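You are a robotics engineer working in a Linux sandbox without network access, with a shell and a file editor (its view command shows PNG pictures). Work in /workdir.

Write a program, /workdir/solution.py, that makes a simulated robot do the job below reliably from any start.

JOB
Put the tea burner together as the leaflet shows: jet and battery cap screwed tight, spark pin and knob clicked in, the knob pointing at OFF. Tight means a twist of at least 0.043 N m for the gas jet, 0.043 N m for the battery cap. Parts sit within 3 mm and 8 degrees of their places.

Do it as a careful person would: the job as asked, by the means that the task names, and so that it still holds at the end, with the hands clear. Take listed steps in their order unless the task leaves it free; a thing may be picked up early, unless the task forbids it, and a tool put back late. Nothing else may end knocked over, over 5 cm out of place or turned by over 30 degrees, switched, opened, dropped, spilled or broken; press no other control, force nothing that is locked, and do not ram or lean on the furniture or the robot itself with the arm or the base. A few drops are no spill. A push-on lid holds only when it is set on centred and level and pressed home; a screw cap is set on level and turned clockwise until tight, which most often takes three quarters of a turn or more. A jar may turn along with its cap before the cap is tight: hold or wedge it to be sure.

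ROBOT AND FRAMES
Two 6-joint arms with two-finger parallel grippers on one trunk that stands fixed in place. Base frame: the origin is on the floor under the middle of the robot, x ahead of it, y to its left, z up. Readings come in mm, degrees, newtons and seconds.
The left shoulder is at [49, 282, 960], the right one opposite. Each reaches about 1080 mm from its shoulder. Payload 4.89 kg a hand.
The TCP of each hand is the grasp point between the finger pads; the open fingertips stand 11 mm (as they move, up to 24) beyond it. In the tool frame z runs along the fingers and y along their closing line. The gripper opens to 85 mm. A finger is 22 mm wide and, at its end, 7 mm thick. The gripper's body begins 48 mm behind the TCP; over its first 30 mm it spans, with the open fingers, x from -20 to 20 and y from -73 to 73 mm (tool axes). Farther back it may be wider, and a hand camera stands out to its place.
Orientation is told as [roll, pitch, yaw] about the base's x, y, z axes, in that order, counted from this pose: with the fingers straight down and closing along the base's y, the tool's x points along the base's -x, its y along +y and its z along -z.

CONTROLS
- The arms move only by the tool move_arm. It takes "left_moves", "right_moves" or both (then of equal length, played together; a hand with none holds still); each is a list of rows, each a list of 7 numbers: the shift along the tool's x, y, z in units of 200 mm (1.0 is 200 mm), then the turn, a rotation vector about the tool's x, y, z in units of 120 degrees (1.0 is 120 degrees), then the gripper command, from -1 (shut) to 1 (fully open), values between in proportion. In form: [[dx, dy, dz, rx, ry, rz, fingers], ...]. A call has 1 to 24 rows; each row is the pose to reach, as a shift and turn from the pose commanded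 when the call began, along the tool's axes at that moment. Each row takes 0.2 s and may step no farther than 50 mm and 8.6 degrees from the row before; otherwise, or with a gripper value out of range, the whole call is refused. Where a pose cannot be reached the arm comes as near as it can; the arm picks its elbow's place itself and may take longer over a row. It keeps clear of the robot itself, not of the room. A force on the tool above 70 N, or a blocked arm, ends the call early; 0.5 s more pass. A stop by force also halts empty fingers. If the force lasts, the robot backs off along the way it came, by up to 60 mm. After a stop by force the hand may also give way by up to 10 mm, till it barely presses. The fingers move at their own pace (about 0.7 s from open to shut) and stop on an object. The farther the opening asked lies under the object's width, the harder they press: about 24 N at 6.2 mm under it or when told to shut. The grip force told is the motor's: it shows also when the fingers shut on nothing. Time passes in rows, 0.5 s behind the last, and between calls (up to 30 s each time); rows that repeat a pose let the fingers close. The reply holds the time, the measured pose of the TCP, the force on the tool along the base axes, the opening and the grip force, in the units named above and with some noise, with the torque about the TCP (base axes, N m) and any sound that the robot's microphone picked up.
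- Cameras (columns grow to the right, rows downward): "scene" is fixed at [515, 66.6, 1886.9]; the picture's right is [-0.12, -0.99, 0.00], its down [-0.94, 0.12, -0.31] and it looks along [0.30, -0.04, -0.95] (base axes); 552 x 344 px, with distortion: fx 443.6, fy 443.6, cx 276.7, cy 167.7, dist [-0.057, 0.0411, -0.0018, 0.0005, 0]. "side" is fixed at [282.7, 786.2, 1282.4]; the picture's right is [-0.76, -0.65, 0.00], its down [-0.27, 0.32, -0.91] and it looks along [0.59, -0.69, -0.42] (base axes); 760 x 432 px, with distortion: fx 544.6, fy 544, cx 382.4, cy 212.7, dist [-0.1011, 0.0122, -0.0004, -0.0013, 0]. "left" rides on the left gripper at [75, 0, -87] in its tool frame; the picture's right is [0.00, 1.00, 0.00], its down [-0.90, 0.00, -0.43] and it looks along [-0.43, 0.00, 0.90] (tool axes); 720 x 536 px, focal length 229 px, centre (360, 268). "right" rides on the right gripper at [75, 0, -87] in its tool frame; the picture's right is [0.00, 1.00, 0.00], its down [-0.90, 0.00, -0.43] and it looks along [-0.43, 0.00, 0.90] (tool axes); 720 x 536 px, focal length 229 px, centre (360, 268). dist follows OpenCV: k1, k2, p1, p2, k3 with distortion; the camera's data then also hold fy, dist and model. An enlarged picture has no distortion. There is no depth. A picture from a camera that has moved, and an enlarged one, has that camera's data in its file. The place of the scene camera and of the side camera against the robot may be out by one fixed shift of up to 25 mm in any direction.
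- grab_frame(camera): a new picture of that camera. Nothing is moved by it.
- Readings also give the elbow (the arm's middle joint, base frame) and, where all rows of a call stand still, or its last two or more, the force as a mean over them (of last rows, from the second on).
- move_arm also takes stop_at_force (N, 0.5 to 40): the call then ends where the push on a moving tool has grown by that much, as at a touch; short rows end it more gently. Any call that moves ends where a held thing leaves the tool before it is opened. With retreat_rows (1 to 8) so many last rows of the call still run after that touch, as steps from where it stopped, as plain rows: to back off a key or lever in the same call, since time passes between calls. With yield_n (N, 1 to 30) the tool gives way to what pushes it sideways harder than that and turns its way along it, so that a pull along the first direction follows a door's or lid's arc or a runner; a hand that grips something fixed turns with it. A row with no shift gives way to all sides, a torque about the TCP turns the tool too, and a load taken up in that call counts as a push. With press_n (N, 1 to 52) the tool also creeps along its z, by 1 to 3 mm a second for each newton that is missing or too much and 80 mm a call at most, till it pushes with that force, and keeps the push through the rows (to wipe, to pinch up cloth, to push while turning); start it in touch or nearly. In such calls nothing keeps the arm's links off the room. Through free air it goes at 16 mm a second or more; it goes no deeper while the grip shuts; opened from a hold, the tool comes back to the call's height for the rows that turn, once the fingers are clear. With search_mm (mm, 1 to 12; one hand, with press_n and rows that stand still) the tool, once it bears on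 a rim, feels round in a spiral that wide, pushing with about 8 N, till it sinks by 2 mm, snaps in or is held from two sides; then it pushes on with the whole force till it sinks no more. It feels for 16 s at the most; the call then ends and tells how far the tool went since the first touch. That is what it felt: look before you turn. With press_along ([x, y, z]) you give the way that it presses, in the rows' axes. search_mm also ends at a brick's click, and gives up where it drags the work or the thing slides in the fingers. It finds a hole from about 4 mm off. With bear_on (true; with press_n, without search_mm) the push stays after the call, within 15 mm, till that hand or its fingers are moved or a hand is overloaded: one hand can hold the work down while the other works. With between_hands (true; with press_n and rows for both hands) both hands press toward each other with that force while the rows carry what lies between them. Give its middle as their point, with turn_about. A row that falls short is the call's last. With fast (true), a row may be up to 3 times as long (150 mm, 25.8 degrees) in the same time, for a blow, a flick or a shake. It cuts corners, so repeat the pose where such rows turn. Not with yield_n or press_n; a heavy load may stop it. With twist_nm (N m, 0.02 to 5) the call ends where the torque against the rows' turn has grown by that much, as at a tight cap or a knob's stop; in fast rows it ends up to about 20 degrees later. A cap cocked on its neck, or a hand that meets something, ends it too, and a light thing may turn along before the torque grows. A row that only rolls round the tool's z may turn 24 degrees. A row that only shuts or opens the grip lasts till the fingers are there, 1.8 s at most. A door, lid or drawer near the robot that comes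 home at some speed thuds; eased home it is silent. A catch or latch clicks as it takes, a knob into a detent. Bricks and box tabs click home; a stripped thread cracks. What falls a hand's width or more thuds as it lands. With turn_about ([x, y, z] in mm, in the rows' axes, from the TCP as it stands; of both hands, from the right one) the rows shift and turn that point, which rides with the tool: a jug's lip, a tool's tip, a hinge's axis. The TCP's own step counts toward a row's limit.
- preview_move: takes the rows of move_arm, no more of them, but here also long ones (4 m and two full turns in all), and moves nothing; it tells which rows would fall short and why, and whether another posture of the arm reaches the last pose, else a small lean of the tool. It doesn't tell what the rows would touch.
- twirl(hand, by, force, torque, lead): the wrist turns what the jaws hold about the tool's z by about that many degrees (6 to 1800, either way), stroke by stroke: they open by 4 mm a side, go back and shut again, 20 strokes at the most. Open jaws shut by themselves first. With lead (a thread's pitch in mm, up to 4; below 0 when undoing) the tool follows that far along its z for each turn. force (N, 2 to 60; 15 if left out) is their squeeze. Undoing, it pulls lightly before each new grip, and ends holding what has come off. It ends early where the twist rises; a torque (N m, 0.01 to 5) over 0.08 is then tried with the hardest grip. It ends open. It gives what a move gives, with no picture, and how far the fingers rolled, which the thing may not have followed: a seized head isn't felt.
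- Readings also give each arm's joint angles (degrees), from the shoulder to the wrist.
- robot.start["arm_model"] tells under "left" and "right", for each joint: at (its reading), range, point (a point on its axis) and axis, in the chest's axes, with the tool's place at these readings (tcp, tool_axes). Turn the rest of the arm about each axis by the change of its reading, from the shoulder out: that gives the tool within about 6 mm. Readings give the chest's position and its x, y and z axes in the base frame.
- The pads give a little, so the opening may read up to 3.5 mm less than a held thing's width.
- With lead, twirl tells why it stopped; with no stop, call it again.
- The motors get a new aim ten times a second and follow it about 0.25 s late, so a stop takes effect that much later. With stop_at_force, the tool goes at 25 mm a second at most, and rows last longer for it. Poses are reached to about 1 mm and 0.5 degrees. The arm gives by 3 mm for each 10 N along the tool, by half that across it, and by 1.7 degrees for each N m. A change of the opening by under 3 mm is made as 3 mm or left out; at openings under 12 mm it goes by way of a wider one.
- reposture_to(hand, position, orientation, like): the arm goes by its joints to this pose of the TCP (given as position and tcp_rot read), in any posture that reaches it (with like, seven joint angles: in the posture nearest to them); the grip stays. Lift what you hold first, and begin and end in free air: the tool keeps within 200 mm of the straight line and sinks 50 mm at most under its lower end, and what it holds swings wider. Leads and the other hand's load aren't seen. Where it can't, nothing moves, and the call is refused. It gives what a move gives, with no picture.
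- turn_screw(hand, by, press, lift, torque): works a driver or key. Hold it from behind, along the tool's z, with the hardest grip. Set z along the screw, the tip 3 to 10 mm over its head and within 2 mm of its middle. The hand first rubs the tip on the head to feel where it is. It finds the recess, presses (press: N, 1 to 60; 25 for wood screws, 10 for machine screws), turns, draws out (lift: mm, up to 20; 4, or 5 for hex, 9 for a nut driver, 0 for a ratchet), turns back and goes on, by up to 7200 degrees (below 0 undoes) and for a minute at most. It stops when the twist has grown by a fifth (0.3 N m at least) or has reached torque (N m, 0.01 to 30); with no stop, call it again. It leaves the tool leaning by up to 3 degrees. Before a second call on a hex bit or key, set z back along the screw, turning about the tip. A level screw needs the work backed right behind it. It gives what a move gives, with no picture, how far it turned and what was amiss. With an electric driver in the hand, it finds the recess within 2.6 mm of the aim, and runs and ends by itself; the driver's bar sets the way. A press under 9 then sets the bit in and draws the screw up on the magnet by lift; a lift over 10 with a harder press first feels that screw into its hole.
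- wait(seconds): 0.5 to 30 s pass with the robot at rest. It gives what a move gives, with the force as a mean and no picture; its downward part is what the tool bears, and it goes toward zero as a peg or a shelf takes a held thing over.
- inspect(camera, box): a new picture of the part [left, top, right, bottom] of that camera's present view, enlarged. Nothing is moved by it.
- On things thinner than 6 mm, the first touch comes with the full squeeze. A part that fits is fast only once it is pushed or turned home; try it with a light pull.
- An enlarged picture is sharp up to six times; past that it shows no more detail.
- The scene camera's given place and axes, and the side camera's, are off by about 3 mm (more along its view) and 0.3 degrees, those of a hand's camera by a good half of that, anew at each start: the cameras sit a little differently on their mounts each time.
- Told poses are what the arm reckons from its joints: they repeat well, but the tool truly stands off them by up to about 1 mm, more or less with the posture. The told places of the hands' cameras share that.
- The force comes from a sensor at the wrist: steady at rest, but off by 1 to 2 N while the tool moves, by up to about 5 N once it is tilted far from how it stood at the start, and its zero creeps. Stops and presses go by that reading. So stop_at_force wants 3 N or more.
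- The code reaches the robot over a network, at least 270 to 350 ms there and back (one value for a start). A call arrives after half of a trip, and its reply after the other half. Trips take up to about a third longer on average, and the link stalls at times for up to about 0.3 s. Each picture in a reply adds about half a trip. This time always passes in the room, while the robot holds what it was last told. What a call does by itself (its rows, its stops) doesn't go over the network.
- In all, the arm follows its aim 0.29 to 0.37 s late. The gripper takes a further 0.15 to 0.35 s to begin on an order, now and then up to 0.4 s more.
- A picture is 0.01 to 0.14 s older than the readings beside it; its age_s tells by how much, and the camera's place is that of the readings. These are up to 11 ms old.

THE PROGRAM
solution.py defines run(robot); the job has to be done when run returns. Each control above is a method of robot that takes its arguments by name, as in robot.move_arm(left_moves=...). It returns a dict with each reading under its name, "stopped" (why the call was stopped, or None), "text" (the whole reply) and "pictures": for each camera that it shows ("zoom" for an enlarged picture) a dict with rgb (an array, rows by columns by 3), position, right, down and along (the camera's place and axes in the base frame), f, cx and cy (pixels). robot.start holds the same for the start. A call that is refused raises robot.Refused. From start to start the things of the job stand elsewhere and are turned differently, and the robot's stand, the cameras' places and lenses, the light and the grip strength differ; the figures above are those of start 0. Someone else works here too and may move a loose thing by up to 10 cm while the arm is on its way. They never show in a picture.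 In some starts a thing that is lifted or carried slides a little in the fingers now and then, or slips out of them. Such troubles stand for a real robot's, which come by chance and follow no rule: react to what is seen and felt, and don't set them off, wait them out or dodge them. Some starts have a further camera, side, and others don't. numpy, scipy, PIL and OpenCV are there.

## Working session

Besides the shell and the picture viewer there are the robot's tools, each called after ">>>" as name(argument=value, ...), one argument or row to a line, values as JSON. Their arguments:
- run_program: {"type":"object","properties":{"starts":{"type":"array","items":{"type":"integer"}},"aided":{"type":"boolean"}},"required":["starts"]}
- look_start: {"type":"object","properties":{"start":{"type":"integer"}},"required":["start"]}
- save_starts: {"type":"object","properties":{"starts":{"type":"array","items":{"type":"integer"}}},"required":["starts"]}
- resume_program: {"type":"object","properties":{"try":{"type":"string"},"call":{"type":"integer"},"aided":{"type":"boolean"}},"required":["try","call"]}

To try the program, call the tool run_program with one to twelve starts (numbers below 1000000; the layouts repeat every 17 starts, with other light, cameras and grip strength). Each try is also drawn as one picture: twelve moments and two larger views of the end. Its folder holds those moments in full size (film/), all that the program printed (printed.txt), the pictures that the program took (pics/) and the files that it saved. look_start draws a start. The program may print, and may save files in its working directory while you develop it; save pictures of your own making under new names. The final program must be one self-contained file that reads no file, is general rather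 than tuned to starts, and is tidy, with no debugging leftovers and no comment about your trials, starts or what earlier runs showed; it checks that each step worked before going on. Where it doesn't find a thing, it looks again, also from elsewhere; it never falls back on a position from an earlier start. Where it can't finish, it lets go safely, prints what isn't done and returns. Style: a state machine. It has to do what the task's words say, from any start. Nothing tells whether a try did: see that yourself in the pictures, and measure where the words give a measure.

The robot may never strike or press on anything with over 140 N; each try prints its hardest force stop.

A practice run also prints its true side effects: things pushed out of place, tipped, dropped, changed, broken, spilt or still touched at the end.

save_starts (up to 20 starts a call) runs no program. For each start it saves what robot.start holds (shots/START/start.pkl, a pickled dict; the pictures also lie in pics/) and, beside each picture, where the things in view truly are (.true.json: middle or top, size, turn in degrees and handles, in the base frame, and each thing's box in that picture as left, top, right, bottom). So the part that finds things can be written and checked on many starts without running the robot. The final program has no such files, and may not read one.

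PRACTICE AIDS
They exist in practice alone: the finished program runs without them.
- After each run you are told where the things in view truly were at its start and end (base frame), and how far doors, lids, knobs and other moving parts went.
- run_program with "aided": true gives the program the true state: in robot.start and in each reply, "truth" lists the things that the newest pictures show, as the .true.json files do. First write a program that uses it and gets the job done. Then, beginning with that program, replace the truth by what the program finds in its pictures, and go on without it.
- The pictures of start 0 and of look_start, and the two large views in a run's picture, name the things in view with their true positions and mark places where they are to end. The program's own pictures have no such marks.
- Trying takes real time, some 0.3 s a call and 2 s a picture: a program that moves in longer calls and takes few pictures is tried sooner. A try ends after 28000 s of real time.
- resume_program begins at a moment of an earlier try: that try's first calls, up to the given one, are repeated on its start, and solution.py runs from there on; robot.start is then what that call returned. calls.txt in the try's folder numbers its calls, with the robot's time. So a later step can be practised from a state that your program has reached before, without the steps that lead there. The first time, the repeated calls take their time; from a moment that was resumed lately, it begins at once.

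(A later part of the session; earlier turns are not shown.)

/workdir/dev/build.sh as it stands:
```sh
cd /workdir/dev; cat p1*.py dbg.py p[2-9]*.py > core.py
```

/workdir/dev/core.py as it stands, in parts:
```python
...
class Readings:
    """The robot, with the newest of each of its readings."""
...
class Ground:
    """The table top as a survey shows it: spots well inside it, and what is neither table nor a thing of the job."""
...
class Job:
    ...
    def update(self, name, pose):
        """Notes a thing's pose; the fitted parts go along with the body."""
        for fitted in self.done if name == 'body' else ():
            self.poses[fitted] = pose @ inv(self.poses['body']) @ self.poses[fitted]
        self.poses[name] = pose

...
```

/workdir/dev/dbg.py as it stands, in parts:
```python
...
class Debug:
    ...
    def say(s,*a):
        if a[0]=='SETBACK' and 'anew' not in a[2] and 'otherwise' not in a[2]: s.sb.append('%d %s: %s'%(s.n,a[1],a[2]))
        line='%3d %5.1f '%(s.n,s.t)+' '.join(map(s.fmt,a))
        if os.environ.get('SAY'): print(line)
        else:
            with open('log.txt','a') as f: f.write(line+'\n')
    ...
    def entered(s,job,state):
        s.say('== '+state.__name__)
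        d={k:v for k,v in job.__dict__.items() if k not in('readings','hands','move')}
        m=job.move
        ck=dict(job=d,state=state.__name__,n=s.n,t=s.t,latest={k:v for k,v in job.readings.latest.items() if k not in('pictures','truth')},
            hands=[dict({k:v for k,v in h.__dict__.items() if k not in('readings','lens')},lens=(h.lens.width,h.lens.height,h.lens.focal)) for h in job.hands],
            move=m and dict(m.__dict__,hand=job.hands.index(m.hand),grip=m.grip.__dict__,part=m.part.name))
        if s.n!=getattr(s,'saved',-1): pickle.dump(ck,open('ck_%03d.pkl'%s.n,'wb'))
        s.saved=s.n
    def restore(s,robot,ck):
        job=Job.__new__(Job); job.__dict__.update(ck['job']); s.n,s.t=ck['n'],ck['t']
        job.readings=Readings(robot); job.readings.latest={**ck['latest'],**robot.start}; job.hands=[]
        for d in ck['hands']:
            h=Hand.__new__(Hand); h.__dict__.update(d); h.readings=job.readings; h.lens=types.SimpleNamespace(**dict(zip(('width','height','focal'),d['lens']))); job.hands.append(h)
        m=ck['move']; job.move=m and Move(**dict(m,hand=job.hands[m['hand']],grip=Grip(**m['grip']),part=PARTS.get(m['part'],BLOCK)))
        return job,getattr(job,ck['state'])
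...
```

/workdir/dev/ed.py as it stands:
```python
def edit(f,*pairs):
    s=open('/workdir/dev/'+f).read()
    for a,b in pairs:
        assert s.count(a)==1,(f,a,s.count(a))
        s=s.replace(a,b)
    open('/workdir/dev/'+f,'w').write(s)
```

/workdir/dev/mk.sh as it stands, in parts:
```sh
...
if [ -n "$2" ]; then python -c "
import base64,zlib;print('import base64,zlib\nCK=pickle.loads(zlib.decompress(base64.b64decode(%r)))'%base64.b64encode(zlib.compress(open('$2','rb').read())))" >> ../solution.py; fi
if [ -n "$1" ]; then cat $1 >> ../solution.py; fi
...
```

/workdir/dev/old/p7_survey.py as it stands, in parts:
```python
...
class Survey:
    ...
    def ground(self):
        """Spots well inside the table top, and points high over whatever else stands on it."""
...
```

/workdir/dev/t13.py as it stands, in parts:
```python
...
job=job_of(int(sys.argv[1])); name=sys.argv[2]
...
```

>>> run_program(
  starts=[20,22,42,43,44,28,29,30,48,32,33,34],
  aided=true,
)

```text
start 20: the program crashed; ended at 5 s after 4 calls; force stops 0; side effects: none; picture: runs/020_start20/film.png
truly, at the start (base frame, mm): tea burner body middle [892.0, 58.0, 785.0], turned -90.0 degrees; drip ring middle [967.0, -253.0, 748.0], turned -110.0 degrees; burner cup middle [747.0, -209.0, 756.0], turned -82.0 degrees; flame ring middle [766.0, -326.0, 748.0], turned -15.0 degrees; burner cap middle [834.0, -224.0, 746.0], turned -94.0 degrees; pan support middle [998.0, 361.0, 772.0], turned -81.0 degrees; tea pan trivet middle [774.0, 398.0, 750.0], turned -157.0 degrees; knob collar middle [779.0, -460.0, 744.0], turned -38.0 degrees; battery middle [710.0, 172.0, 765.0], turned 14.0 degrees; gas jet middle [738.0, -119.0, 746.0], turned 43.0 degrees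; spark pin middle [733.0, 288.0, 745.0], turned 174.0 degrees; gas knob middle [941.0, 224.0, 753.0], turned 130.0 degrees; battery cap middle [845.0, 229.0, 752.0], turned 16.0 degrees; parts block middle [737.0, 253.0, 751.0], turned -74.0 degrees
truly, at the end (base frame, mm): tea burner body middle [892.0, 58.0, 785.0], turned -90.0 degrees; drip ring middle [967.0, -253.0, 748.0], turned -110.0 degrees; burner cup middle [747.0, -209.0, 756.0], turned -82.0 degrees; flame ring middle [766.0, -326.0, 748.0], turned -15.0 degrees; burner cap middle [834.0, -224.0, 746.0], turned -94.0 degrees; pan support middle [998.0, 361.0, 772.0], turned -81.0 degrees; tea pan trivet middle [774.0, 398.0, 750.0], turned -157.0 degrees; knob collar middle [779.0, -460.0, 744.0], turned -38.0 degrees; battery middle [710.0, 172.0, 765.0], turned 14.0 degrees; gas jet middle [738.0, -119.0, 746.0], turned 43.0 degrees; spark pin middle [733.0, 288.0, 745.0], turned 174.0 degrees; gas knob middle [941.0, 224.0, 753.0], turned 130.0 degrees; battery cap middle [845.0, 229.0, 752.0], turned 16.0 degrees; parts block middle [737.0, 253.0, 751.0], turned -74.0 degrees
Traceback (most recent call last):
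  File "solution.py", line 1973, in run
    debug.entered(job, state) #DBG
    ~~~~~~~~~~~~~^^^^^^^^^^^^
  File "solution.py", line 161, in entered
    if s.n!=getattr(s,'saved',-1): pickle.dump(ck,open('ck_%03d.pkl'%s.n,'wb'))
                                   ~~~~~~~~~~~^^^^^^^^^^^^^^^^^^^^^^^^^^^^^^^^^
_pickle.PicklingError: Can't pickle <class '<run_path>.Ground'>: import of module '<run_path>' failed

start 22: the program crashed; ended at 5 s after 4 calls; force stops 0; side effects: none; picture: runs/020_start22/film.png
truly, at the start (base frame, mm): tea burner body middle [888.0, -100.0, 785.0], turned -90.0 degrees; drip ring middle [978.0, -436.0, 748.0], turned -10.0 degrees; burner cup middle [813.0, -498.0, 756.0], turned 117.0 degrees; flame ring middle [942.0, -288.0, 748.0], turned -65.0 degrees; burner cap middle [832.0, -367.0, 746.0], turned 9.0 degrees; pan support middle [1102.0, 149.0, 772.0], turned -127.0 degrees; tea pan trivet middle [851.0, 278.0, 750.0], turned -9.0 degrees; knob collar middle [721.0, -483.0, 744.0], turned 131.0 degrees; battery middle [693.0, -7.0, 765.0], turned -22.0 degrees; gas jet middle [701.0, -249.0, 746.0], turned 133.0 degrees; spark pin middle [780.0, 66.0, 745.0], turned -101.0 degrees; gas knob middle [945.0, 87.0, 753.0], turned 78.0 degrees; battery cap middle [900.0, 152.0, 752.0], turned 69.0 degrees; parts block middle [751.0, 95.0, 751.0], turned -71.0 degrees
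truly, at the end (base frame, mm): tea burner body middle [888.0, -100.0, 785.0], turned -90.0 degrees; drip ring middle [978.0, -436.0, 748.0], turned -10.0 degrees; burner cup middle [813.0, -498.0, 756.0], turned 117.0 degrees; flame ring middle [942.0, -288.0, 748.0], turned -65.0 degrees; burner cap middle [832.0, -367.0, 746.0], turned 9.0 degrees; pan support middle [1102.0, 149.0, 772.0], turned -127.0 degrees; tea pan trivet middle [851.0, 278.0, 750.0], turned -9.0 degrees; knob collar middle [721.0, -483.0, 744.0], turned 131.0 degrees; battery middle [693.0, -7.0, 765.0], turned -22.0 degrees; gas jet middle [701.0, -249.0, 746.0], turned 133.0 degrees; spark pin middle [780.0, 66.0, 745.0], turned -101.0 degrees; gas knob middle [945.0, 87.0, 753.0], turned 78.0 degrees; battery cap middle [900.0, 152.0, 752.0], turned 69.0 degrees; parts block middle [751.0, 95.0, 751.0], turned -71.0 degrees
Traceback (most recent call last):
  File "solution.py", line 1973, in run
    debug.entered(job, state) #DBG
    ~~~~~~~~~~~~~^^^^^^^^^^^^
  File "solution.py", line 161, in entered
    if s.n!=getattr(s,'saved',-1): pickle.dump(ck,open('ck_%03d.pkl'%s.n,'wb'))
                                   ~~~~~~~~~~~^^^^^^^^^^^^^^^^^^^^^^^^^^^^^^^^^
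_pickle.PicklingError: Can't pickle <class '<run_path>.Ground'>: import of module '<run_path>' failed

start 42: the program crashed; ended at 5 s after 4 calls; force stops 0; side effects: none; picture: runs/020_start42/film.png
truly, at the start (base frame, mm): tea burner body middle [855.0, -52.0, 785.0], turned -86.0 degrees; drip ring middle [775.0, -433.0, 748.0], turned 172.0 degrees; burner cup middle [972.0, -324.0, 756.0], turned 150.0 degrees; flame ring middle [921.0, -420.0, 748.0], turned 39.0 degrees; burner cap middle [810.0, -249.0, 746.0], turned -72.0 degrees; pan support middle [1074.0, 327.0, 772.0], turned 179.0 degrees; tea pan trivet middle [807.0, 308.0, 750.0], turned 111.0 degrees; knob collar middle [715.0, -306.0, 744.0], turned -154.0 degrees; battery middle [663.0, -22.0, 765.0], turned 58.0 degrees; gas jet middle [655.0, -306.0, 746.0], turned 168.0 degrees; spark pin middle [788.0, 123.0, 745.0], turned 142.0 degrees; gas knob middle [1008.0, 140.0, 753.0], turned -58.0 degrees; battery cap middle [866.0, 151.0, 752.0], turned -100.0 degrees; parts block middle [720.0, 140.0, 751.0], turned -94.0 degrees
truly, at the end (base frame, mm): tea burner body middle [855.0, -52.0, 785.0], turned -86.0 degrees; drip ring middle [775.0, -433.0, 748.0], turned 172.0 degrees; burner cup middle [972.0, -324.0, 756.0], turned 150.0 degrees; flame ring middle [921.0, -420.0, 748.0], turned 39.0 degrees; burner cap middle [810.0, -249.0, 746.0], turned -72.0 degrees; pan support middle [1074.0, 327.0, 772.0], turned 179.0 degrees; tea pan trivet middle [807.0, 308.0, 750.0], turned 111.0 degrees; knob collar middle [715.0, -306.0, 744.0], turned -154.0 degrees; battery middle [663.0, -22.0, 765.0], turned 58.0 degrees; gas jet middle [655.0, -306.0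, 746.0], turned 168.0 degrees; spark pin middle [788.0, 123.0, 745.0], turned 142.0 degrees; gas knob middle [1008.0, 140.0, 753.0], turned -58.0 degrees; battery cap middle [866.0, 151.0, 752.0], turned -100.0 degrees; parts block middle [720.0, 140.0, 751.0], turned -94.0 degrees
Traceback (most recent call last):
  File "solution.py", line 1973, in run
    debug.entered(job, state) #DBG
    ~~~~~~~~~~~~~^^^^^^^^^^^^
  File "solution.py", line 161, in entered
    if s.n!=getattr(s,'saved',-1): pickle.dump(ck,open('ck_%03d.pkl'%s.n,'wb'))
                                   ~~~~~~~~~~~^^^^^^^^^^^^^^^^^^^^^^^^^^^^^^^^^
_pickle.PicklingError: Can't pickle <class '<run_path>.Ground'>: import of module '<run_path>' failed

start 43: the program crashed; ended at 5 s after 4 calls; force stops 0; side effects: none; picture: runs/020_start43/film.png
truly, at the start (base frame, mm): tea burner body middle [862.0, -16.0, 785.0], turned -96.0 degrees; drip ring middle [975.0, -369.0, 748.0], turned -179.0 degrees; burner cup middle [975.0, -208.0, 756.0], turned 102.0 degrees; flame ring middle [644.0, -270.0, 748.0], turned 116.0 degrees; burner cap middle [805.0, -270.0, 746.0], turned 33.0 degrees; pan support middle [924.0, 433.0, 772.0], turned 141.0 degrees; tea pan trivet middle [706.0, 344.0, 750.0], turned 67.0 degrees; knob collar middle [817.0, -491.0, 744.0], turned -38.0 degrees; battery middle [648.0, 117.0, 765.0], turned -122.0 degrees; gas jet middle [716.0, -261.0, 746.0], turned 21.0 degrees; spark pin middle [747.0, 176.0, 745.0], turned -108.0 degrees; gas knob middle [874.0, 173.0, 753.0], turned 174.0 degrees; battery cap middle [848.0, 246.0, 752.0], turned -142.0 degrees; parts block middle [685.0, 193.0, 751.0], turned -83.0 degrees
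truly, at the end (base frame, mm): tea burner body middle [862.0, -16.0, 785.0], turned -96.0 degrees; drip ring middle [975.0, -369.0, 748.0], turned -179.0 degrees; burner cup middle [975.0, -208.0, 756.0], turned 102.0 degrees; flame ring middle [644.0, -270.0, 748.0], turned 116.0 degrees; burner cap middle [805.0, -270.0, 746.0], turned 33.0 degrees; pan support middle [924.0, 433.0, 772.0], turned 141.0 degrees; tea pan trivet middle [706.0, 344.0, 750.0], turned 67.0 degrees; knob collar middle [817.0, -491.0, 744.0], turned -38.0 degrees; battery middle [648.0, 117.0, 765.0], turned -122.0 degrees; gas jet middle [716.0, -261.0, 746.0], turned 21.0 degrees; spark pin middle [747.0, 176.0, 745.0], turned -108.0 degrees; gas knob middle [874.0, 173.0, 753.0], turned 174.0 degrees; battery cap middle [848.0, 246.0, 752.0], turned -142.0 degrees; parts block middle [685.0, 193.0, 751.0], turned -83.0 degrees
Traceback (most recent call last):
  File "solution.py", line 1973, in run
    debug.entered(job, state) #DBG
    ~~~~~~~~~~~~~^^^^^^^^^^^^
  File "solution.py", line 161, in entered
    if s.n!=getattr(s,'saved',-1): pickle.dump(ck,open('ck_%03d.pkl'%s.n,'wb'))
                                   ~~~~~~~~~~~^^^^^^^^^^^^^^^^^^^^^^^^^^^^^^^^^
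_pickle.PicklingError: Can't pickle <class '<run_path>.Ground'>: import of module '<run_path>' failed

start 44: the program crashed; ended at 5 s after 4 calls; force stops 0; side effects: none; picture: runs/020_start44/film.png
truly, at the start (base frame, mm): tea burner body middle [841.0, -125.0, 785.0], turned -93.0 degrees; drip ring middle [896.0, -484.0, 748.0], turned -5.0 degrees; burner cup middle [956.0, -309.0, 756.0], turned 138.0 degrees; flame ring middle [677.0, -314.0, 748.0], turned 142.0 degrees; burner cap middle [770.0, -377.0, 746.0], turned 159.0 degrees; pan support middle [885.0, 232.0, 772.0], turned -155.0 degrees; tea pan trivet middle [655.0, 231.0, 750.0], turned -67.0 degrees; knob collar middle [756.0, -512.0, 744.0], turned -156.0 degrees; battery middle [642.0, 13.0, 765.0], turned -60.0 degrees; gas jet middle [647.0, -213.0, 746.0], turned 151.0 degrees; spark pin middle [694.0, 134.0, 745.0], turned 23.0 degrees; gas knob middle [950.0, 66.0, 753.0], turned -33.0 degrees; battery cap middle [886.0, 75.0, 752.0], turned 148.0 degrees; parts block middle [702.0, 91.0, 751.0], turned -96.0 degrees
truly, at the end (base frame, mm): tea burner body middle [841.0, -125.0, 785.0], turned -93.0 degrees; drip ring middle [896.0, -484.0, 748.0], turned -5.0 degrees; burner cup middle [956.0, -309.0, 756.0], turned 138.0 degrees; flame ring middle [677.0, -314.0, 748.0], turned 142.0 degrees; burner cap middle [770.0, -377.0, 746.0], turned 159.0 degrees; pan support middle [885.0, 232.0, 772.0], turned -155.0 degrees; tea pan trivet middle [655.0, 231.0, 750.0], turned -67.0 degrees; knob collar middle [756.0, -512.0, 744.0], turned -156.0 degrees; battery middle [642.0, 13.0, 765.0], turned -60.0 degrees; gas jet middle [647.0, -213.0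, 746.0], turned 151.0 degrees; spark pin middle [694.0, 134.0, 745.0], turned 23.0 degrees; gas knob middle [950.0, 66.0, 753.0], turned -33.0 degrees; battery cap middle [886.0, 75.0, 752.0], turned 148.0 degrees
Traceback (most recent call last):
  File "solution.py", line 1973, in run
    debug.entered(job, state) #DBG
    ~~~~~~~~~~~~~^^^^^^^^^^^^
  File "solution.py", line 161, in entered
    if s.n!=getattr(s,'saved',-1): pickle.dump(ck,open('ck_%03d.pkl'%s.n,'wb'))
                                   ~~~~~~~~~~~^^^^^^^^^^^^^^^^^^^^^^^^^^^^^^^^^
_pickle.PicklingError: Can't pickle <class '<run_path>.Ground'>: import of module '<run_path>' failed

start 28: the program crashed; ended at 6 s after 4 calls; force stops 0; side effects: none; picture: runs/020_start28/film.png
truly, at the start (base frame, mm): tea burner body middle [845.0, -99.0, 785.0], turned -87.0 degrees; drip ring middle [901.0, -468.0, 748.0], turned 85.0 degrees; burner cup middle [746.0, -293.0, 756.0], turned -15.0 degrees; flame ring middle [725.0, -478.0, 748.0], turned -28.0 degrees; burner cap middle [885.0, -307.0, 746.0], turned -88.0 degrees; pan support middle [863.0, 255.0, 772.0], turned 3.0 degrees; tea pan trivet middle [682.0, 225.0, 750.0], turned -123.0 degrees; knob collar middle [709.0, -571.0, 744.0], turned -168.0 degrees; battery middle [712.0, 110.0, 765.0], turned -10.0 degrees; gas jet middle [754.0, -379.0, 746.0], turned 147.0 degrees; spark pin middle [737.0, 111.0, 745.0], turned 75.0 degrees; gas knob middle [1049.0, 66.0, 753.0], turned -161.0 degrees; battery cap middle [822.0, 108.0, 752.0], turned -134.0 degrees; parts block middle [705.0, 78.0, 751.0], turned -93.0 degrees
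truly, at the end (base frame, mm): tea burner body middle [845.0, -99.0, 785.0], turned -87.0 degrees; drip ring middle [901.0, -468.0, 748.0], turned 85.0 degrees; burner cup middle [746.0, -293.0, 756.0], turned -15.0 degrees; flame ring middle [725.0, -478.0, 748.0], turned -28.0 degrees; burner cap middle [885.0, -307.0, 746.0], turned -88.0 degrees; pan support middle [863.0, 255.0, 772.0], turned 3.0 degrees; tea pan trivet middle [682.0, 225.0, 750.0], turned -123.0 degrees; knob collar middle [709.0, -571.0, 744.0], turned -168.0 degrees; battery middle [712.0, 110.0, 765.0], turned -10.0 degrees; gas jet middle [754.0, -379.0, 746.0], turned 147.0 degrees; spark pin middle [737.0, 111.0, 745.0], turned 75.0 degrees; gas knob middle [1049.0, 66.0, 753.0], turned -161.0 degrees; battery cap middle [822.0, 108.0, 752.0], turned -134.0 degrees
Traceback (most recent call last):
  File "solution.py", line 1973, in run
    debug.entered(job, state) #DBG
    ~~~~~~~~~~~~~^^^^^^^^^^^^
  File "solution.py", line 161, in entered
    if s.n!=getattr(s,'saved',-1): pickle.dump(ck,open('ck_%03d.pkl'%s.n,'wb'))
                                   ~~~~~~~~~~~^^^^^^^^^^^^^^^^^^^^^^^^^^^^^^^^^
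_pickle.PicklingError: Can't pickle <class '<run_path>.Ground'>: import of module '<run_path>' failed

start 29: the program crashed; ended at 5 s after 4 calls; force stops 0; side effects: none; picture: runs/020_start29/film.png
truly, at the start (base frame, mm): tea burner body middle [857.0, -69.0, 785.0], turned -94.0 degrees; drip ring middle [870.0, -437.0, 748.0], turned -43.0 degrees; burner cup middle [947.0, -272.0, 756.0], turned -141.0 degrees; flame ring middle [791.0, -262.0, 748.0], turned -178.0 degrees; burner cap middle [697.0, -300.0, 746.0], turned -59.0 degrees; pan support middle [976.0, 346.0, 772.0], turned 126.0 degrees; tea pan trivet middle [780.0, 354.0, 750.0], turned 108.0 degrees; knob collar middle [698.0, -430.0, 744.0], turned 77.0 degrees; battery middle [676.0, -27.0, 765.0], turned -93.0 degrees; gas jet middle [660.0, -228.0, 746.0], turned -51.0 degrees; spark pin middle [768.0, 189.0, 745.0], turned 81.0 degrees; gas knob middle [968.0, 153.0, 753.0], turned -2.0 degrees; battery cap middle [905.0, 117.0, 752.0], turned 34.0 degrees; parts block middle [725.0, 130.0, 751.0], turned -90.0 degrees
truly, at the end (base frame, mm): tea burner body middle [857.0, -69.0, 785.0], turned -94.0 degrees; drip ring middle [870.0, -437.0, 748.0], turned -43.0 degrees; burner cup middle [947.0, -272.0, 756.0], turned -141.0 degrees; flame ring middle [791.0, -262.0, 748.0], turned -178.0 degrees; burner cap middle [697.0, -300.0, 746.0], turned -59.0 degrees; pan support middle [976.0, 346.0, 772.0], turned 126.0 degrees; tea pan trivet middle [780.0, 354.0, 750.0], turned 108.0 degrees; knob collar middle [698.0, -430.0, 744.0], turned 77.0 degrees; battery middle [676.0, -27.0, 765.0], turned -93.0 degrees; gas jet middle [660.0, -228.0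, 746.0], turned -51.0 degrees; spark pin middle [768.0, 189.0, 745.0], turned 81.0 degrees; gas knob middle [968.0, 153.0, 753.0], turned -2.0 degrees; battery cap middle [905.0, 117.0, 752.0], turned 34.0 degrees; parts block middle [725.0, 130.0, 751.0], turned -90.0 degrees
Traceback (most recent call last):
  File "solution.py", line 1973, in run
    debug.entered(job, state) #DBG
    ~~~~~~~~~~~~~^^^^^^^^^^^^
  File "solution.py", line 161, in entered
    if s.n!=getattr(s,'saved',-1): pickle.dump(ck,open('ck_%03d.pkl'%s.n,'wb'))
                                   ~~~~~~~~~~~^^^^^^^^^^^^^^^^^^^^^^^^^^^^^^^^^
_pickle.PicklingError: Can't pickle <class '<run_path>.Ground'>: import of module '<run_path>' failed

start 30: the program crashed; ended at 5 s after 4 calls; force stops 0; side effects: none; picture: runs/020_start30/film.png
truly, at the start (base frame, mm): tea burner body middle [858.0, -20.0, 785.0], turned -93.0 degrees; drip ring middle [1041.0, -381.0, 748.0], turned 166.0 degrees; burner cup middle [783.0, -239.0, 756.0], turned -155.0 degrees; flame ring middle [786.0, -347.0, 748.0], turned 13.0 degrees; burner cap middle [893.0, -203.0, 746.0], turned 95.0 degrees; pan support middle [874.0, 352.0, 772.0], turned 166.0 degrees; tea pan trivet middle [688.0, 341.0, 750.0], turned 81.0 degrees; knob collar middle [863.0, -466.0, 744.0], turned -69.0 degrees; battery middle [654.0, 105.0, 765.0], turned -110.0 degrees; gas jet middle [676.0, -2.0, 746.0], turned 124.0 degrees; spark pin middle [765.0, 195.0, 774.0], turned -86.0 degrees; gas knob middle [982.0, 202.0, 753.0], turned -80.0 degrees; battery cap middle [850.0, 170.0, 752.0], turned -29.0 degrees; parts block middle [740.0, 193.0, 751.0], turned -86.0 degrees
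truly, at the end (base frame, mm): tea burner body middle [858.0, -20.0, 785.0], turned -93.0 degrees; drip ring middle [1041.0, -381.0, 748.0], turned 166.0 degrees; burner cup middle [783.0, -239.0, 756.0], turned -155.0 degrees; flame ring middle [786.0, -347.0, 748.0], turned 13.0 degrees; burner cap middle [893.0, -203.0, 746.0], turned 95.0 degrees; pan support middle [874.0, 352.0, 772.0], turned 166.0 degrees; tea pan trivet middle [688.0, 341.0, 750.0], turned 81.0 degrees; knob collar middle [863.0, -466.0, 744.0], turned -69.0 degrees; battery middle [654.0, 105.0, 765.0], turned -110.0 degrees; gas jet middle [676.0, -2.0, 746.0], turned 124.0 degrees; spark pin middle [765.0, 195.0, 774.0], turned -86.0 degrees; gas knob middle [982.0, 202.0, 753.0], turned -80.0 degrees; battery cap middle [850.0, 170.0, 752.0], turned -29.0 degrees; parts block middle [740.0, 193.0, 751.0], turned -86.0 degrees
Traceback (most recent call last):
  File "solution.py", line 1973, in run
    debug.entered(job, state) #DBG
    ~~~~~~~~~~~~~^^^^^^^^^^^^
  File "solution.py", line 161, in entered
    if s.n!=getattr(s,'saved',-1): pickle.dump(ck,open('ck_%03d.pkl'%s.n,'wb'))
                                   ~~~~~~~~~~~^^^^^^^^^^^^^^^^^^^^^^^^^^^^^^^^^
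_pickle.PicklingError: Can't pickle <class '<run_path>.Ground'>: import of module '<run_path>' failed

start 48: the program crashed; ended at 6 s after 4 calls; force stops 0; side effects: none; picture: runs/020_start48/film.png
truly, at the start (base frame, mm): tea burner body middle [859.0, -174.0, 785.0], turned -89.0 degrees; drip ring middle [1018.0, -501.0, 748.0], turned -138.0 degrees; burner cup middle [816.0, -350.0, 756.0], turned -134.0 degrees; flame ring middle [692.0, -495.0, 748.0], turned -143.0 degrees; burner cap middle [829.0, -445.0, 746.0], turned -94.0 degrees; pan support middle [927.0, 235.0, 772.0], turned -82.0 degrees; tea pan trivet middle [697.0, 191.0, 750.0], turned -93.0 degrees; knob collar middle [794.0, -564.0, 744.0], turned -28.0 degrees; battery middle [681.0, -25.0, 765.0], turned 43.0 degrees; gas jet middle [692.0, -424.0, 746.0], turned 103.0 degrees; spark pin middle [852.0, 57.0, 745.0], turned 158.0 degrees; gas knob middle [984.0, -13.0, 753.0], turned 41.0 degrees; battery cap middle [871.0, -10.0, 752.0], turned -176.0 degrees; parts block middle [799.0, 79.0, 751.0], turned -106.0 degrees
truly, at the end (base frame, mm): tea burner body middle [859.0, -174.0, 785.0], turned -89.0 degrees; drip ring middle [1018.0, -501.0, 748.0], turned -138.0 degrees; burner cup middle [816.0, -350.0, 756.0], turned -134.0 degrees; flame ring middle [692.0, -495.0, 748.0], turned -143.0 degrees; burner cap middle [829.0, -445.0, 746.0], turned -94.0 degrees; pan support middle [927.0, 235.0, 772.0], turned -82.0 degrees; tea pan trivet middle [697.0, 191.0, 750.0], turned -93.0 degrees; knob collar middle [794.0, -564.0, 744.0], turned -28.0 degrees; battery middle [681.0, -25.0, 765.0], turned 43.0 degrees; gas jet middle [692.0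, -424.0, 746.0], turned 103.0 degrees; spark pin middle [852.0, 57.0, 745.0], turned 158.0 degrees; gas knob middle [984.0, -13.0, 753.0], turned 41.0 degrees; battery cap middle [871.0, -10.0, 752.0], turned -176.0 degrees; parts block middle [799.0, 79.0, 751.0], turned -106.0 degrees
Traceback (most recent call last):
  File "solution.py", line 1973, in run
    debug.entered(job, state) #DBG
    ~~~~~~~~~~~~~^^^^^^^^^^^^
  File "solution.py", line 161, in entered
    if s.n!=getattr(s,'saved',-1): pickle.dump(ck,open('ck_%03d.pkl'%s.n,'wb'))
                                   ~~~~~~~~~~~^^^^^^^^^^^^^^^^^^^^^^^^^^^^^^^^^
_pickle.PicklingError: Can't pickle <class '<run_path>.Ground'>: import of module '<run_path>' failed

start 32: the program crashed; ended at 5 s after 4 calls; force stops 0; side effects: none; picture: runs/020_start32/film.png
truly, at the start (base frame, mm): tea burner body middle [874.0, -88.0, 785.0], turned -89.0 degrees; drip ring middle [913.0, -513.0, 748.0], turned -180.0 degrees; burner cup middle [859.0, -379.0, 756.0], turned -6.0 degrees; flame ring middle [673.0, -367.0, 748.0], turned 42.0 degrees; burner cap middle [782.0, -334.0, 746.0], turned -8.0 degrees; pan support middle [953.0, 329.0, 772.0], turned -129.0 degrees; tea pan trivet middle [760.0, 247.0, 750.0], turned -83.0 degrees; knob collar middle [782.0, -408.0, 744.0], turned 81.0 degrees; battery middle [692.0, 146.0, 765.0], turned -4.0 degrees; gas jet middle [669.0, -160.0, 746.0], turned 66.0 degrees; spark pin middle [828.0, 90.0, 745.0], turned 123.0 degrees; gas knob middle [1019.0, 100.0, 753.0], turned -169.0 degrees; battery cap middle [898.0, 145.0, 752.0], turned -14.0 degrees; parts block middle [725.0, 80.0, 751.0], turned -90.0 degrees
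truly, at the end (base frame, mm): tea burner body middle [874.0, -88.0, 785.0], turned -89.0 degrees; drip ring middle [913.0, -513.0, 748.0], turned -180.0 degrees; burner cup middle [859.0, -379.0, 756.0], turned -6.0 degrees; flame ring middle [673.0, -367.0, 748.0], turned 42.0 degrees; burner cap middle [782.0, -334.0, 746.0], turned -8.0 degrees; pan support middle [953.0, 329.0, 772.0], turned -129.0 degrees; tea pan trivet middle [760.0, 247.0, 750.0], turned -83.0 degrees; knob collar middle [782.0, -408.0, 744.0], turned 81.0 degrees; battery middle [692.0, 146.0, 765.0], turned -4.0 degrees; gas jet middle [669.0, -160.0, 746.0], turned 66.0 degrees; spark pin middle [828.0, 90.0, 745.0], turned 123.0 degrees; gas knob middle [1019.0, 100.0, 753.0], turned -169.0 degrees; battery cap middle [898.0, 145.0, 752.0], turned -14.0 degrees
Traceback (most recent call last):
  File "solution.py", line 1973, in run
    debug.entered(job, state) #DBG
    ~~~~~~~~~~~~~^^^^^^^^^^^^
  File "solution.py", line 161, in entered
    if s.n!=getattr(s,'saved',-1): pickle.dump(ck,open('ck_%03d.pkl'%s.n,'wb'))
                                   ~~~~~~~~~~~^^^^^^^^^^^^^^^^^^^^^^^^^^^^^^^^^
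_pickle.PicklingError: Can't pickle <class '<run_path>.Ground'>: import of module '<run_path>' failed

start 33: the program crashed; ended at 5 s after 4 calls; force stops 0; side effects: none; picture: runs/020_start33/film.png
truly, at the start (base frame, mm): tea burner body middle [875.0, -45.0, 785.0], turned -86.0 degrees; drip ring middle [947.0, -401.0, 748.0], turned -68.0 degrees; burner cup middle [1026.0, -248.0, 756.0], turned 170.0 degrees; flame ring middle [907.0, -233.0, 748.0], turned 30.0 degrees; burner cap middle [813.0, -261.0, 746.0], turned 165.0 degrees; pan support middle [1058.0, 340.0, 772.0], turned 13.0 degrees; tea pan trivet middle [820.0, 403.0, 750.0], turned 129.0 degrees; knob collar middle [823.0, -538.0, 744.0], turned -55.0 degrees; battery middle [685.0, 244.0, 765.0], turned -179.0 degrees; gas jet middle [739.0, -197.0, 746.0], turned 174.0 degrees; spark pin middle [788.0, 184.0, 745.0], turned 109.0 degrees; gas knob middle [966.0, 190.0, 753.0], turned -50.0 degrees; battery cap middle [926.0, 122.0, 752.0], turned 127.0 degrees; parts block middle [775.0, 130.0, 751.0], turned -90.0 degrees
truly, at the end (base frame, mm): tea burner body middle [875.0, -45.0, 785.0], turned -86.0 degrees; drip ring middle [947.0, -401.0, 748.0], turned -68.0 degrees; burner cup middle [1026.0, -248.0, 756.0], turned 170.0 degrees; flame ring middle [907.0, -233.0, 748.0], turned 30.0 degrees; burner cap middle [813.0, -261.0, 746.0], turned 165.0 degrees; pan support middle [1058.0, 340.0, 772.0], turned 13.0 degrees; tea pan trivet middle [820.0, 403.0, 750.0], turned 129.0 degrees; knob collar middle [823.0, -538.0, 744.0], turned -55.0 degrees; battery middle [685.0, 244.0, 765.0], turned -179.0 degrees; gas jet middle [739.0, -197.0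, 746.0], turned 174.0 degrees; spark pin middle [788.0, 184.0, 745.0], turned 109.0 degrees; gas knob middle [966.0, 190.0, 753.0], turned -50.0 degrees; battery cap middle [926.0, 122.0, 752.0], turned 127.0 degrees; parts block middle [775.0, 130.0, 751.0], turned -90.0 degrees
Traceback (most recent call last):
  File "solution.py", line 1973, in run
    debug.entered(job, state) #DBG
    ~~~~~~~~~~~~~^^^^^^^^^^^^
  File "solution.py", line 161, in entered
    if s.n!=getattr(s,'saved',-1): pickle.dump(ck,open('ck_%03d.pkl'%s.n,'wb'))
                                   ~~~~~~~~~~~^^^^^^^^^^^^^^^^^^^^^^^^^^^^^^^^^
_pickle.PicklingError: Can't pickle <class '<run_path>.Ground'>: import of module '<run_path>' failed

start 34: the program crashed; ended at 5 s after 4 calls; force stops 0; side effects: none; picture: runs/020_start34/film.png
truly, at the start (base frame, mm): tea burner body middle [888.0, 50.0, 785.0], turned -90.0 degrees; drip ring middle [853.0, -374.0, 748.0], turned -171.0 degrees; burner cup middle [955.0, -142.0, 756.0], turned 79.0 degrees; flame ring middle [819.0, -124.0, 748.0], turned 178.0 degrees; burner cap middle [850.0, -230.0, 746.0], turned -155.0 degrees; pan support middle [1040.0, 400.0, 772.0], turned 1.0 degrees; tea pan trivet middle [858.0, 390.0, 750.0], turned -70.0 degrees; knob collar middle [706.0, -282.0, 744.0], turned 166.0 degrees; battery middle [700.0, 120.0, 765.0], turned 123.0 degrees; gas jet middle [763.0, -181.0, 746.0], turned -120.0 degrees; spark pin middle [754.0, 219.0, 745.0], turned 161.0 degrees; gas knob middle [900.0, 252.0, 753.0], turned -8.0 degrees; battery cap middle [845.0, 197.0, 752.0], turned 84.0 degrees; parts block middle [743.0, 254.0, 751.0], turned -101.0 degrees
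truly, at the end (base frame, mm): tea burner body middle [888.0, 50.0, 785.0], turned -90.0 degrees; drip ring middle [853.0, -374.0, 748.0], turned -171.0 degrees; burner cup middle [955.0, -142.0, 756.0], turned 79.0 degrees; flame ring middle [819.0, -124.0, 748.0], turned 178.0 degrees; burner cap middle [850.0, -230.0, 746.0], turned -155.0 degrees; pan support middle [1040.0, 400.0, 772.0], turned 1.0 degrees; tea pan trivet middle [858.0, 390.0, 750.0], turned -70.0 degrees; knob collar middle [706.0, -282.0, 744.0], turned 166.0 degrees; battery middle [700.0, 120.0, 765.0], turned 123.0 degrees; gas jet middle [763.0, -181.0, 746.0], turned -120.0 degrees; spark pin middle [754.0, 219.0, 745.0], turned 161.0 degrees; gas knob middle [900.0, 252.0, 753.0], turned -8.0 degrees; battery cap middle [845.0, 197.0, 752.0], turned 84.0 degrees; parts block middle [743.0, 254.0, 751.0], turned -101.0 degrees
Traceback (most recent call last):
  File "solution.py", line 1973, in run
    debug.entered(job, state) #DBG
    ~~~~~~~~~~~~~^^^^^^^^^^^^
  File "solution.py", line 161, in entered
    if s.n!=getattr(s,'saved',-1): pickle.dump(ck,open('ck_%03d.pkl'%s.n,'wb'))
                                   ~~~~~~~~~~~^^^^^^^^^^^^^^^^^^^^^^^^^^^^^^^^^
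_pickle.PicklingError: Can't pickle <class '<run_path>.Ground'>: import of module '<run_path>' failed
```

```bash
cd /workdir/dev && cat > /tmp/e.py <<'EOF'
import sys; sys.path.insert(0,'/workdir/dev')
from ed import edit
edit('dbg.py',
("""        m=job.move
        ck=""","""        m=job.move; d['ground']=job.ground and job.ground.__dict__
        ck="""),
("""        if s.n!=getattr(s,'saved',-1): pickle.dump(ck,open('ck_%03d.pkl'%s.n,'wb'))""",
"""        try:
            if s.n!=getattr(s,'saved',-1): open('ck_%03d.pkl'%s.n,'wb').write(__import__('zlib').compress(pickle.dumps(ck)))
        except Exception as e: s.say('CKFAIL',e)"""),
("""        job.readings=Readings(robot);""","""        if job.ground: g=Ground.__new__(Ground); g.__dict__.update(job.ground); job.ground=g
        job.readings=Readings(robot);"""))
edit('mk.sh',("base64.b64encode(zlib.compress(open('$2','rb').read()))","base64.b64encode(open('$2','rb').read())"))
EOF
python /tmp/e.py && sh mk.sh && cat mk.sh && du -sh /workdir/runs && df -h /workdir | tail -1
```

```text
# mk.sh [experiment.py] [checkpoint.pkl]
cd /workdir/dev; sh build.sh; cat core.py > ../solution.py
if [ -n "$2" ]; then python -c "
import base64,zlib;print('import base64,zlib\nCK=pickle.loads(zlib.decompress(base64.b64decode(%r)))'%base64.b64encode(open('$2','rb').read()))" >> ../solution.py; fi
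if [ -n "$1" ]; then cat $1 >> ../solution.py; fi
python -m py_compile ../solution.py
1.8G	/workdir/runs
/dev/vda        252G  3.5G   78G   5% /
```

>>> run_program(
  starts=[20,22],
  aided=true,
)

```text
start 20: the program ran to its end; ended at 532 s after 243 calls; force stops 0; side effects: none; picture: runs/021_start20/film.png
truly, at the start (base frame, mm): tea burner body middle [892.0, 58.0, 785.0], turned -90.0 degrees; drip ring middle [967.0, -253.0, 748.0], turned -110.0 degrees; burner cup middle [747.0, -209.0, 756.0], turned -82.0 degrees; flame ring middle [766.0, -326.0, 748.0], turned -15.0 degrees; burner cap middle [834.0, -224.0, 746.0], turned -94.0 degrees; pan support middle [998.0, 361.0, 772.0], turned -81.0 degrees; tea pan trivet middle [774.0, 398.0, 750.0], turned -157.0 degrees; knob collar middle [779.0, -460.0, 744.0], turned -38.0 degrees; battery middle [710.0, 172.0, 765.0], turned 14.0 degrees; gas jet middle [738.0, -119.0, 746.0], turned 43.0 degrees; spark pin middle [733.0, 288.0, 745.0], turned 174.0 degrees; gas knob middle [941.0, 224.0, 753.0], turned 130.0 degrees; battery cap middle [845.0, 229.0, 752.0], turned 16.0 degrees; parts block middle [737.0, 253.0, 751.0], turned -74.0 degrees
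truly, at the end (base frame, mm): tea burner body middle [892.0, 58.0, 785.0], turned -90.0 degrees; drip ring middle [915.0, 58.0, 818.0], turned -90.0 degrees; burner cup middle [914.0, 58.0, 830.0], turned -25.0 degrees; flame ring middle [915.0, 58.0, 848.0], turned 0.0 degrees; burner cap middle [914.0, 58.0, 856.0], turned -79.0 degrees; pan support middle [914.0, 59.0, 842.0], turned -90.0 degrees; tea pan trivet middle [915.0, 59.0, 877.0], turned -180.0 degrees; knob collar middle [781.0, -2.0, 814.0], turned -8.0 degrees; battery middle [781.0, 123.0, 807.0], turned 14.0 degrees; gas jet middle [914.0, 58.0, 829.0], turned 75.0 degrees; spark pin middle [950.0, 58.0, 831.0], turned 106.0 degrees; gas knob middle [781.0, -2.0, 832.0], turned -89.0 degrees; battery cap middle [781.0, 123.0, 826.0], turned 136.0 degrees
The tea burner is put together.
VERDICT ok setbacks ['74 spark pin: no grip on it is free', '89 spark pin: no grip on it is free']

start 22: the program ran to its end; ended at 904 s after 406 calls; force stops 0; side effects: none; picture: runs/021_start22/film.png
truly, at the start (base frame, mm): tea burner body middle [888.0, -100.0, 785.0], turned -90.0 degrees; drip ring middle [978.0, -436.0, 748.0], turned -10.0 degrees; burner cup middle [813.0, -498.0, 756.0], turned 117.0 degrees; flame ring middle [942.0, -288.0, 748.0], turned -65.0 degrees; burner cap middle [832.0, -367.0, 746.0], turned 9.0 degrees; pan support middle [1102.0, 149.0, 772.0], turned -127.0 degrees; tea pan trivet middle [851.0, 278.0, 750.0], turned -9.0 degrees; knob collar middle [721.0, -483.0, 744.0], turned 131.0 degrees; battery middle [693.0, -7.0, 765.0], turned -22.0 degrees; gas jet middle [701.0, -249.0, 746.0], turned 133.0 degrees; spark pin middle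 [780.0, 66.0, 745.0], turned -101.0 degrees; gas knob middle [945.0, 87.0, 753.0], turned 78.0 degrees; battery cap middle [900.0, 152.0, 752.0], turned 69.0 degrees; parts block middle [751.0, 95.0, 751.0], turned -71.0 degrees
truly, at the end (base frame, mm): tea burner body middle [885.0, -100.0, 785.0], turned -90.0 degrees; drip ring middle [907.0, -99.0, 818.0], turned -90.0 degrees; burner cup middle [907.0, -100.0, 830.0], turned 147.0 degrees; flame ring middle [907.0, -100.0, 848.0], turned -95.0 degrees; burner cap middle [907.0, -100.0, 856.0], turned 25.0 degrees; pan support middle [908.0, -100.0, 842.0], turned -180.0 degrees; tea pan trivet middle [909.0, -100.0, 877.0], turned 0.0 degrees; knob collar middle [774.0, -160.0, 814.0], turned 165.0 degrees; battery middle [774.0, -35.0, 807.0], turned -37.0 degrees; gas jet middle [907.0, -100.0, 829.0], turned -120.0 degrees; spark pin middle [943.0, -100.0, 830.0], turned -169.0 degrees; gas knob middle [774.0, -160.0, 832.0], turned -90.0 degrees; battery cap middle [774.0, -35.0, 826.0], turned -141.0 degrees
The tea burner is put together.
VERDICT ok setbacks ['68 spark pin: no grip on it is free', '176 knob collar: it was not seen in its place', '190 knob collar: it did not go down to its seat', '198 knob collar: it was not seen in its place', '215 knob collar: it was not seen in its place', '229 knob collar: it did not go down to its seat', '238 knob collar: it was not seen in its place', '255 knob collar: it was not seen in its place', '272 knob collar: it was not seen in its place', '289 knob collar: it was not seen in its place', '306 knob collar: it was not seen in its place', '320 knob collar: it did not go down to its seat']
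```

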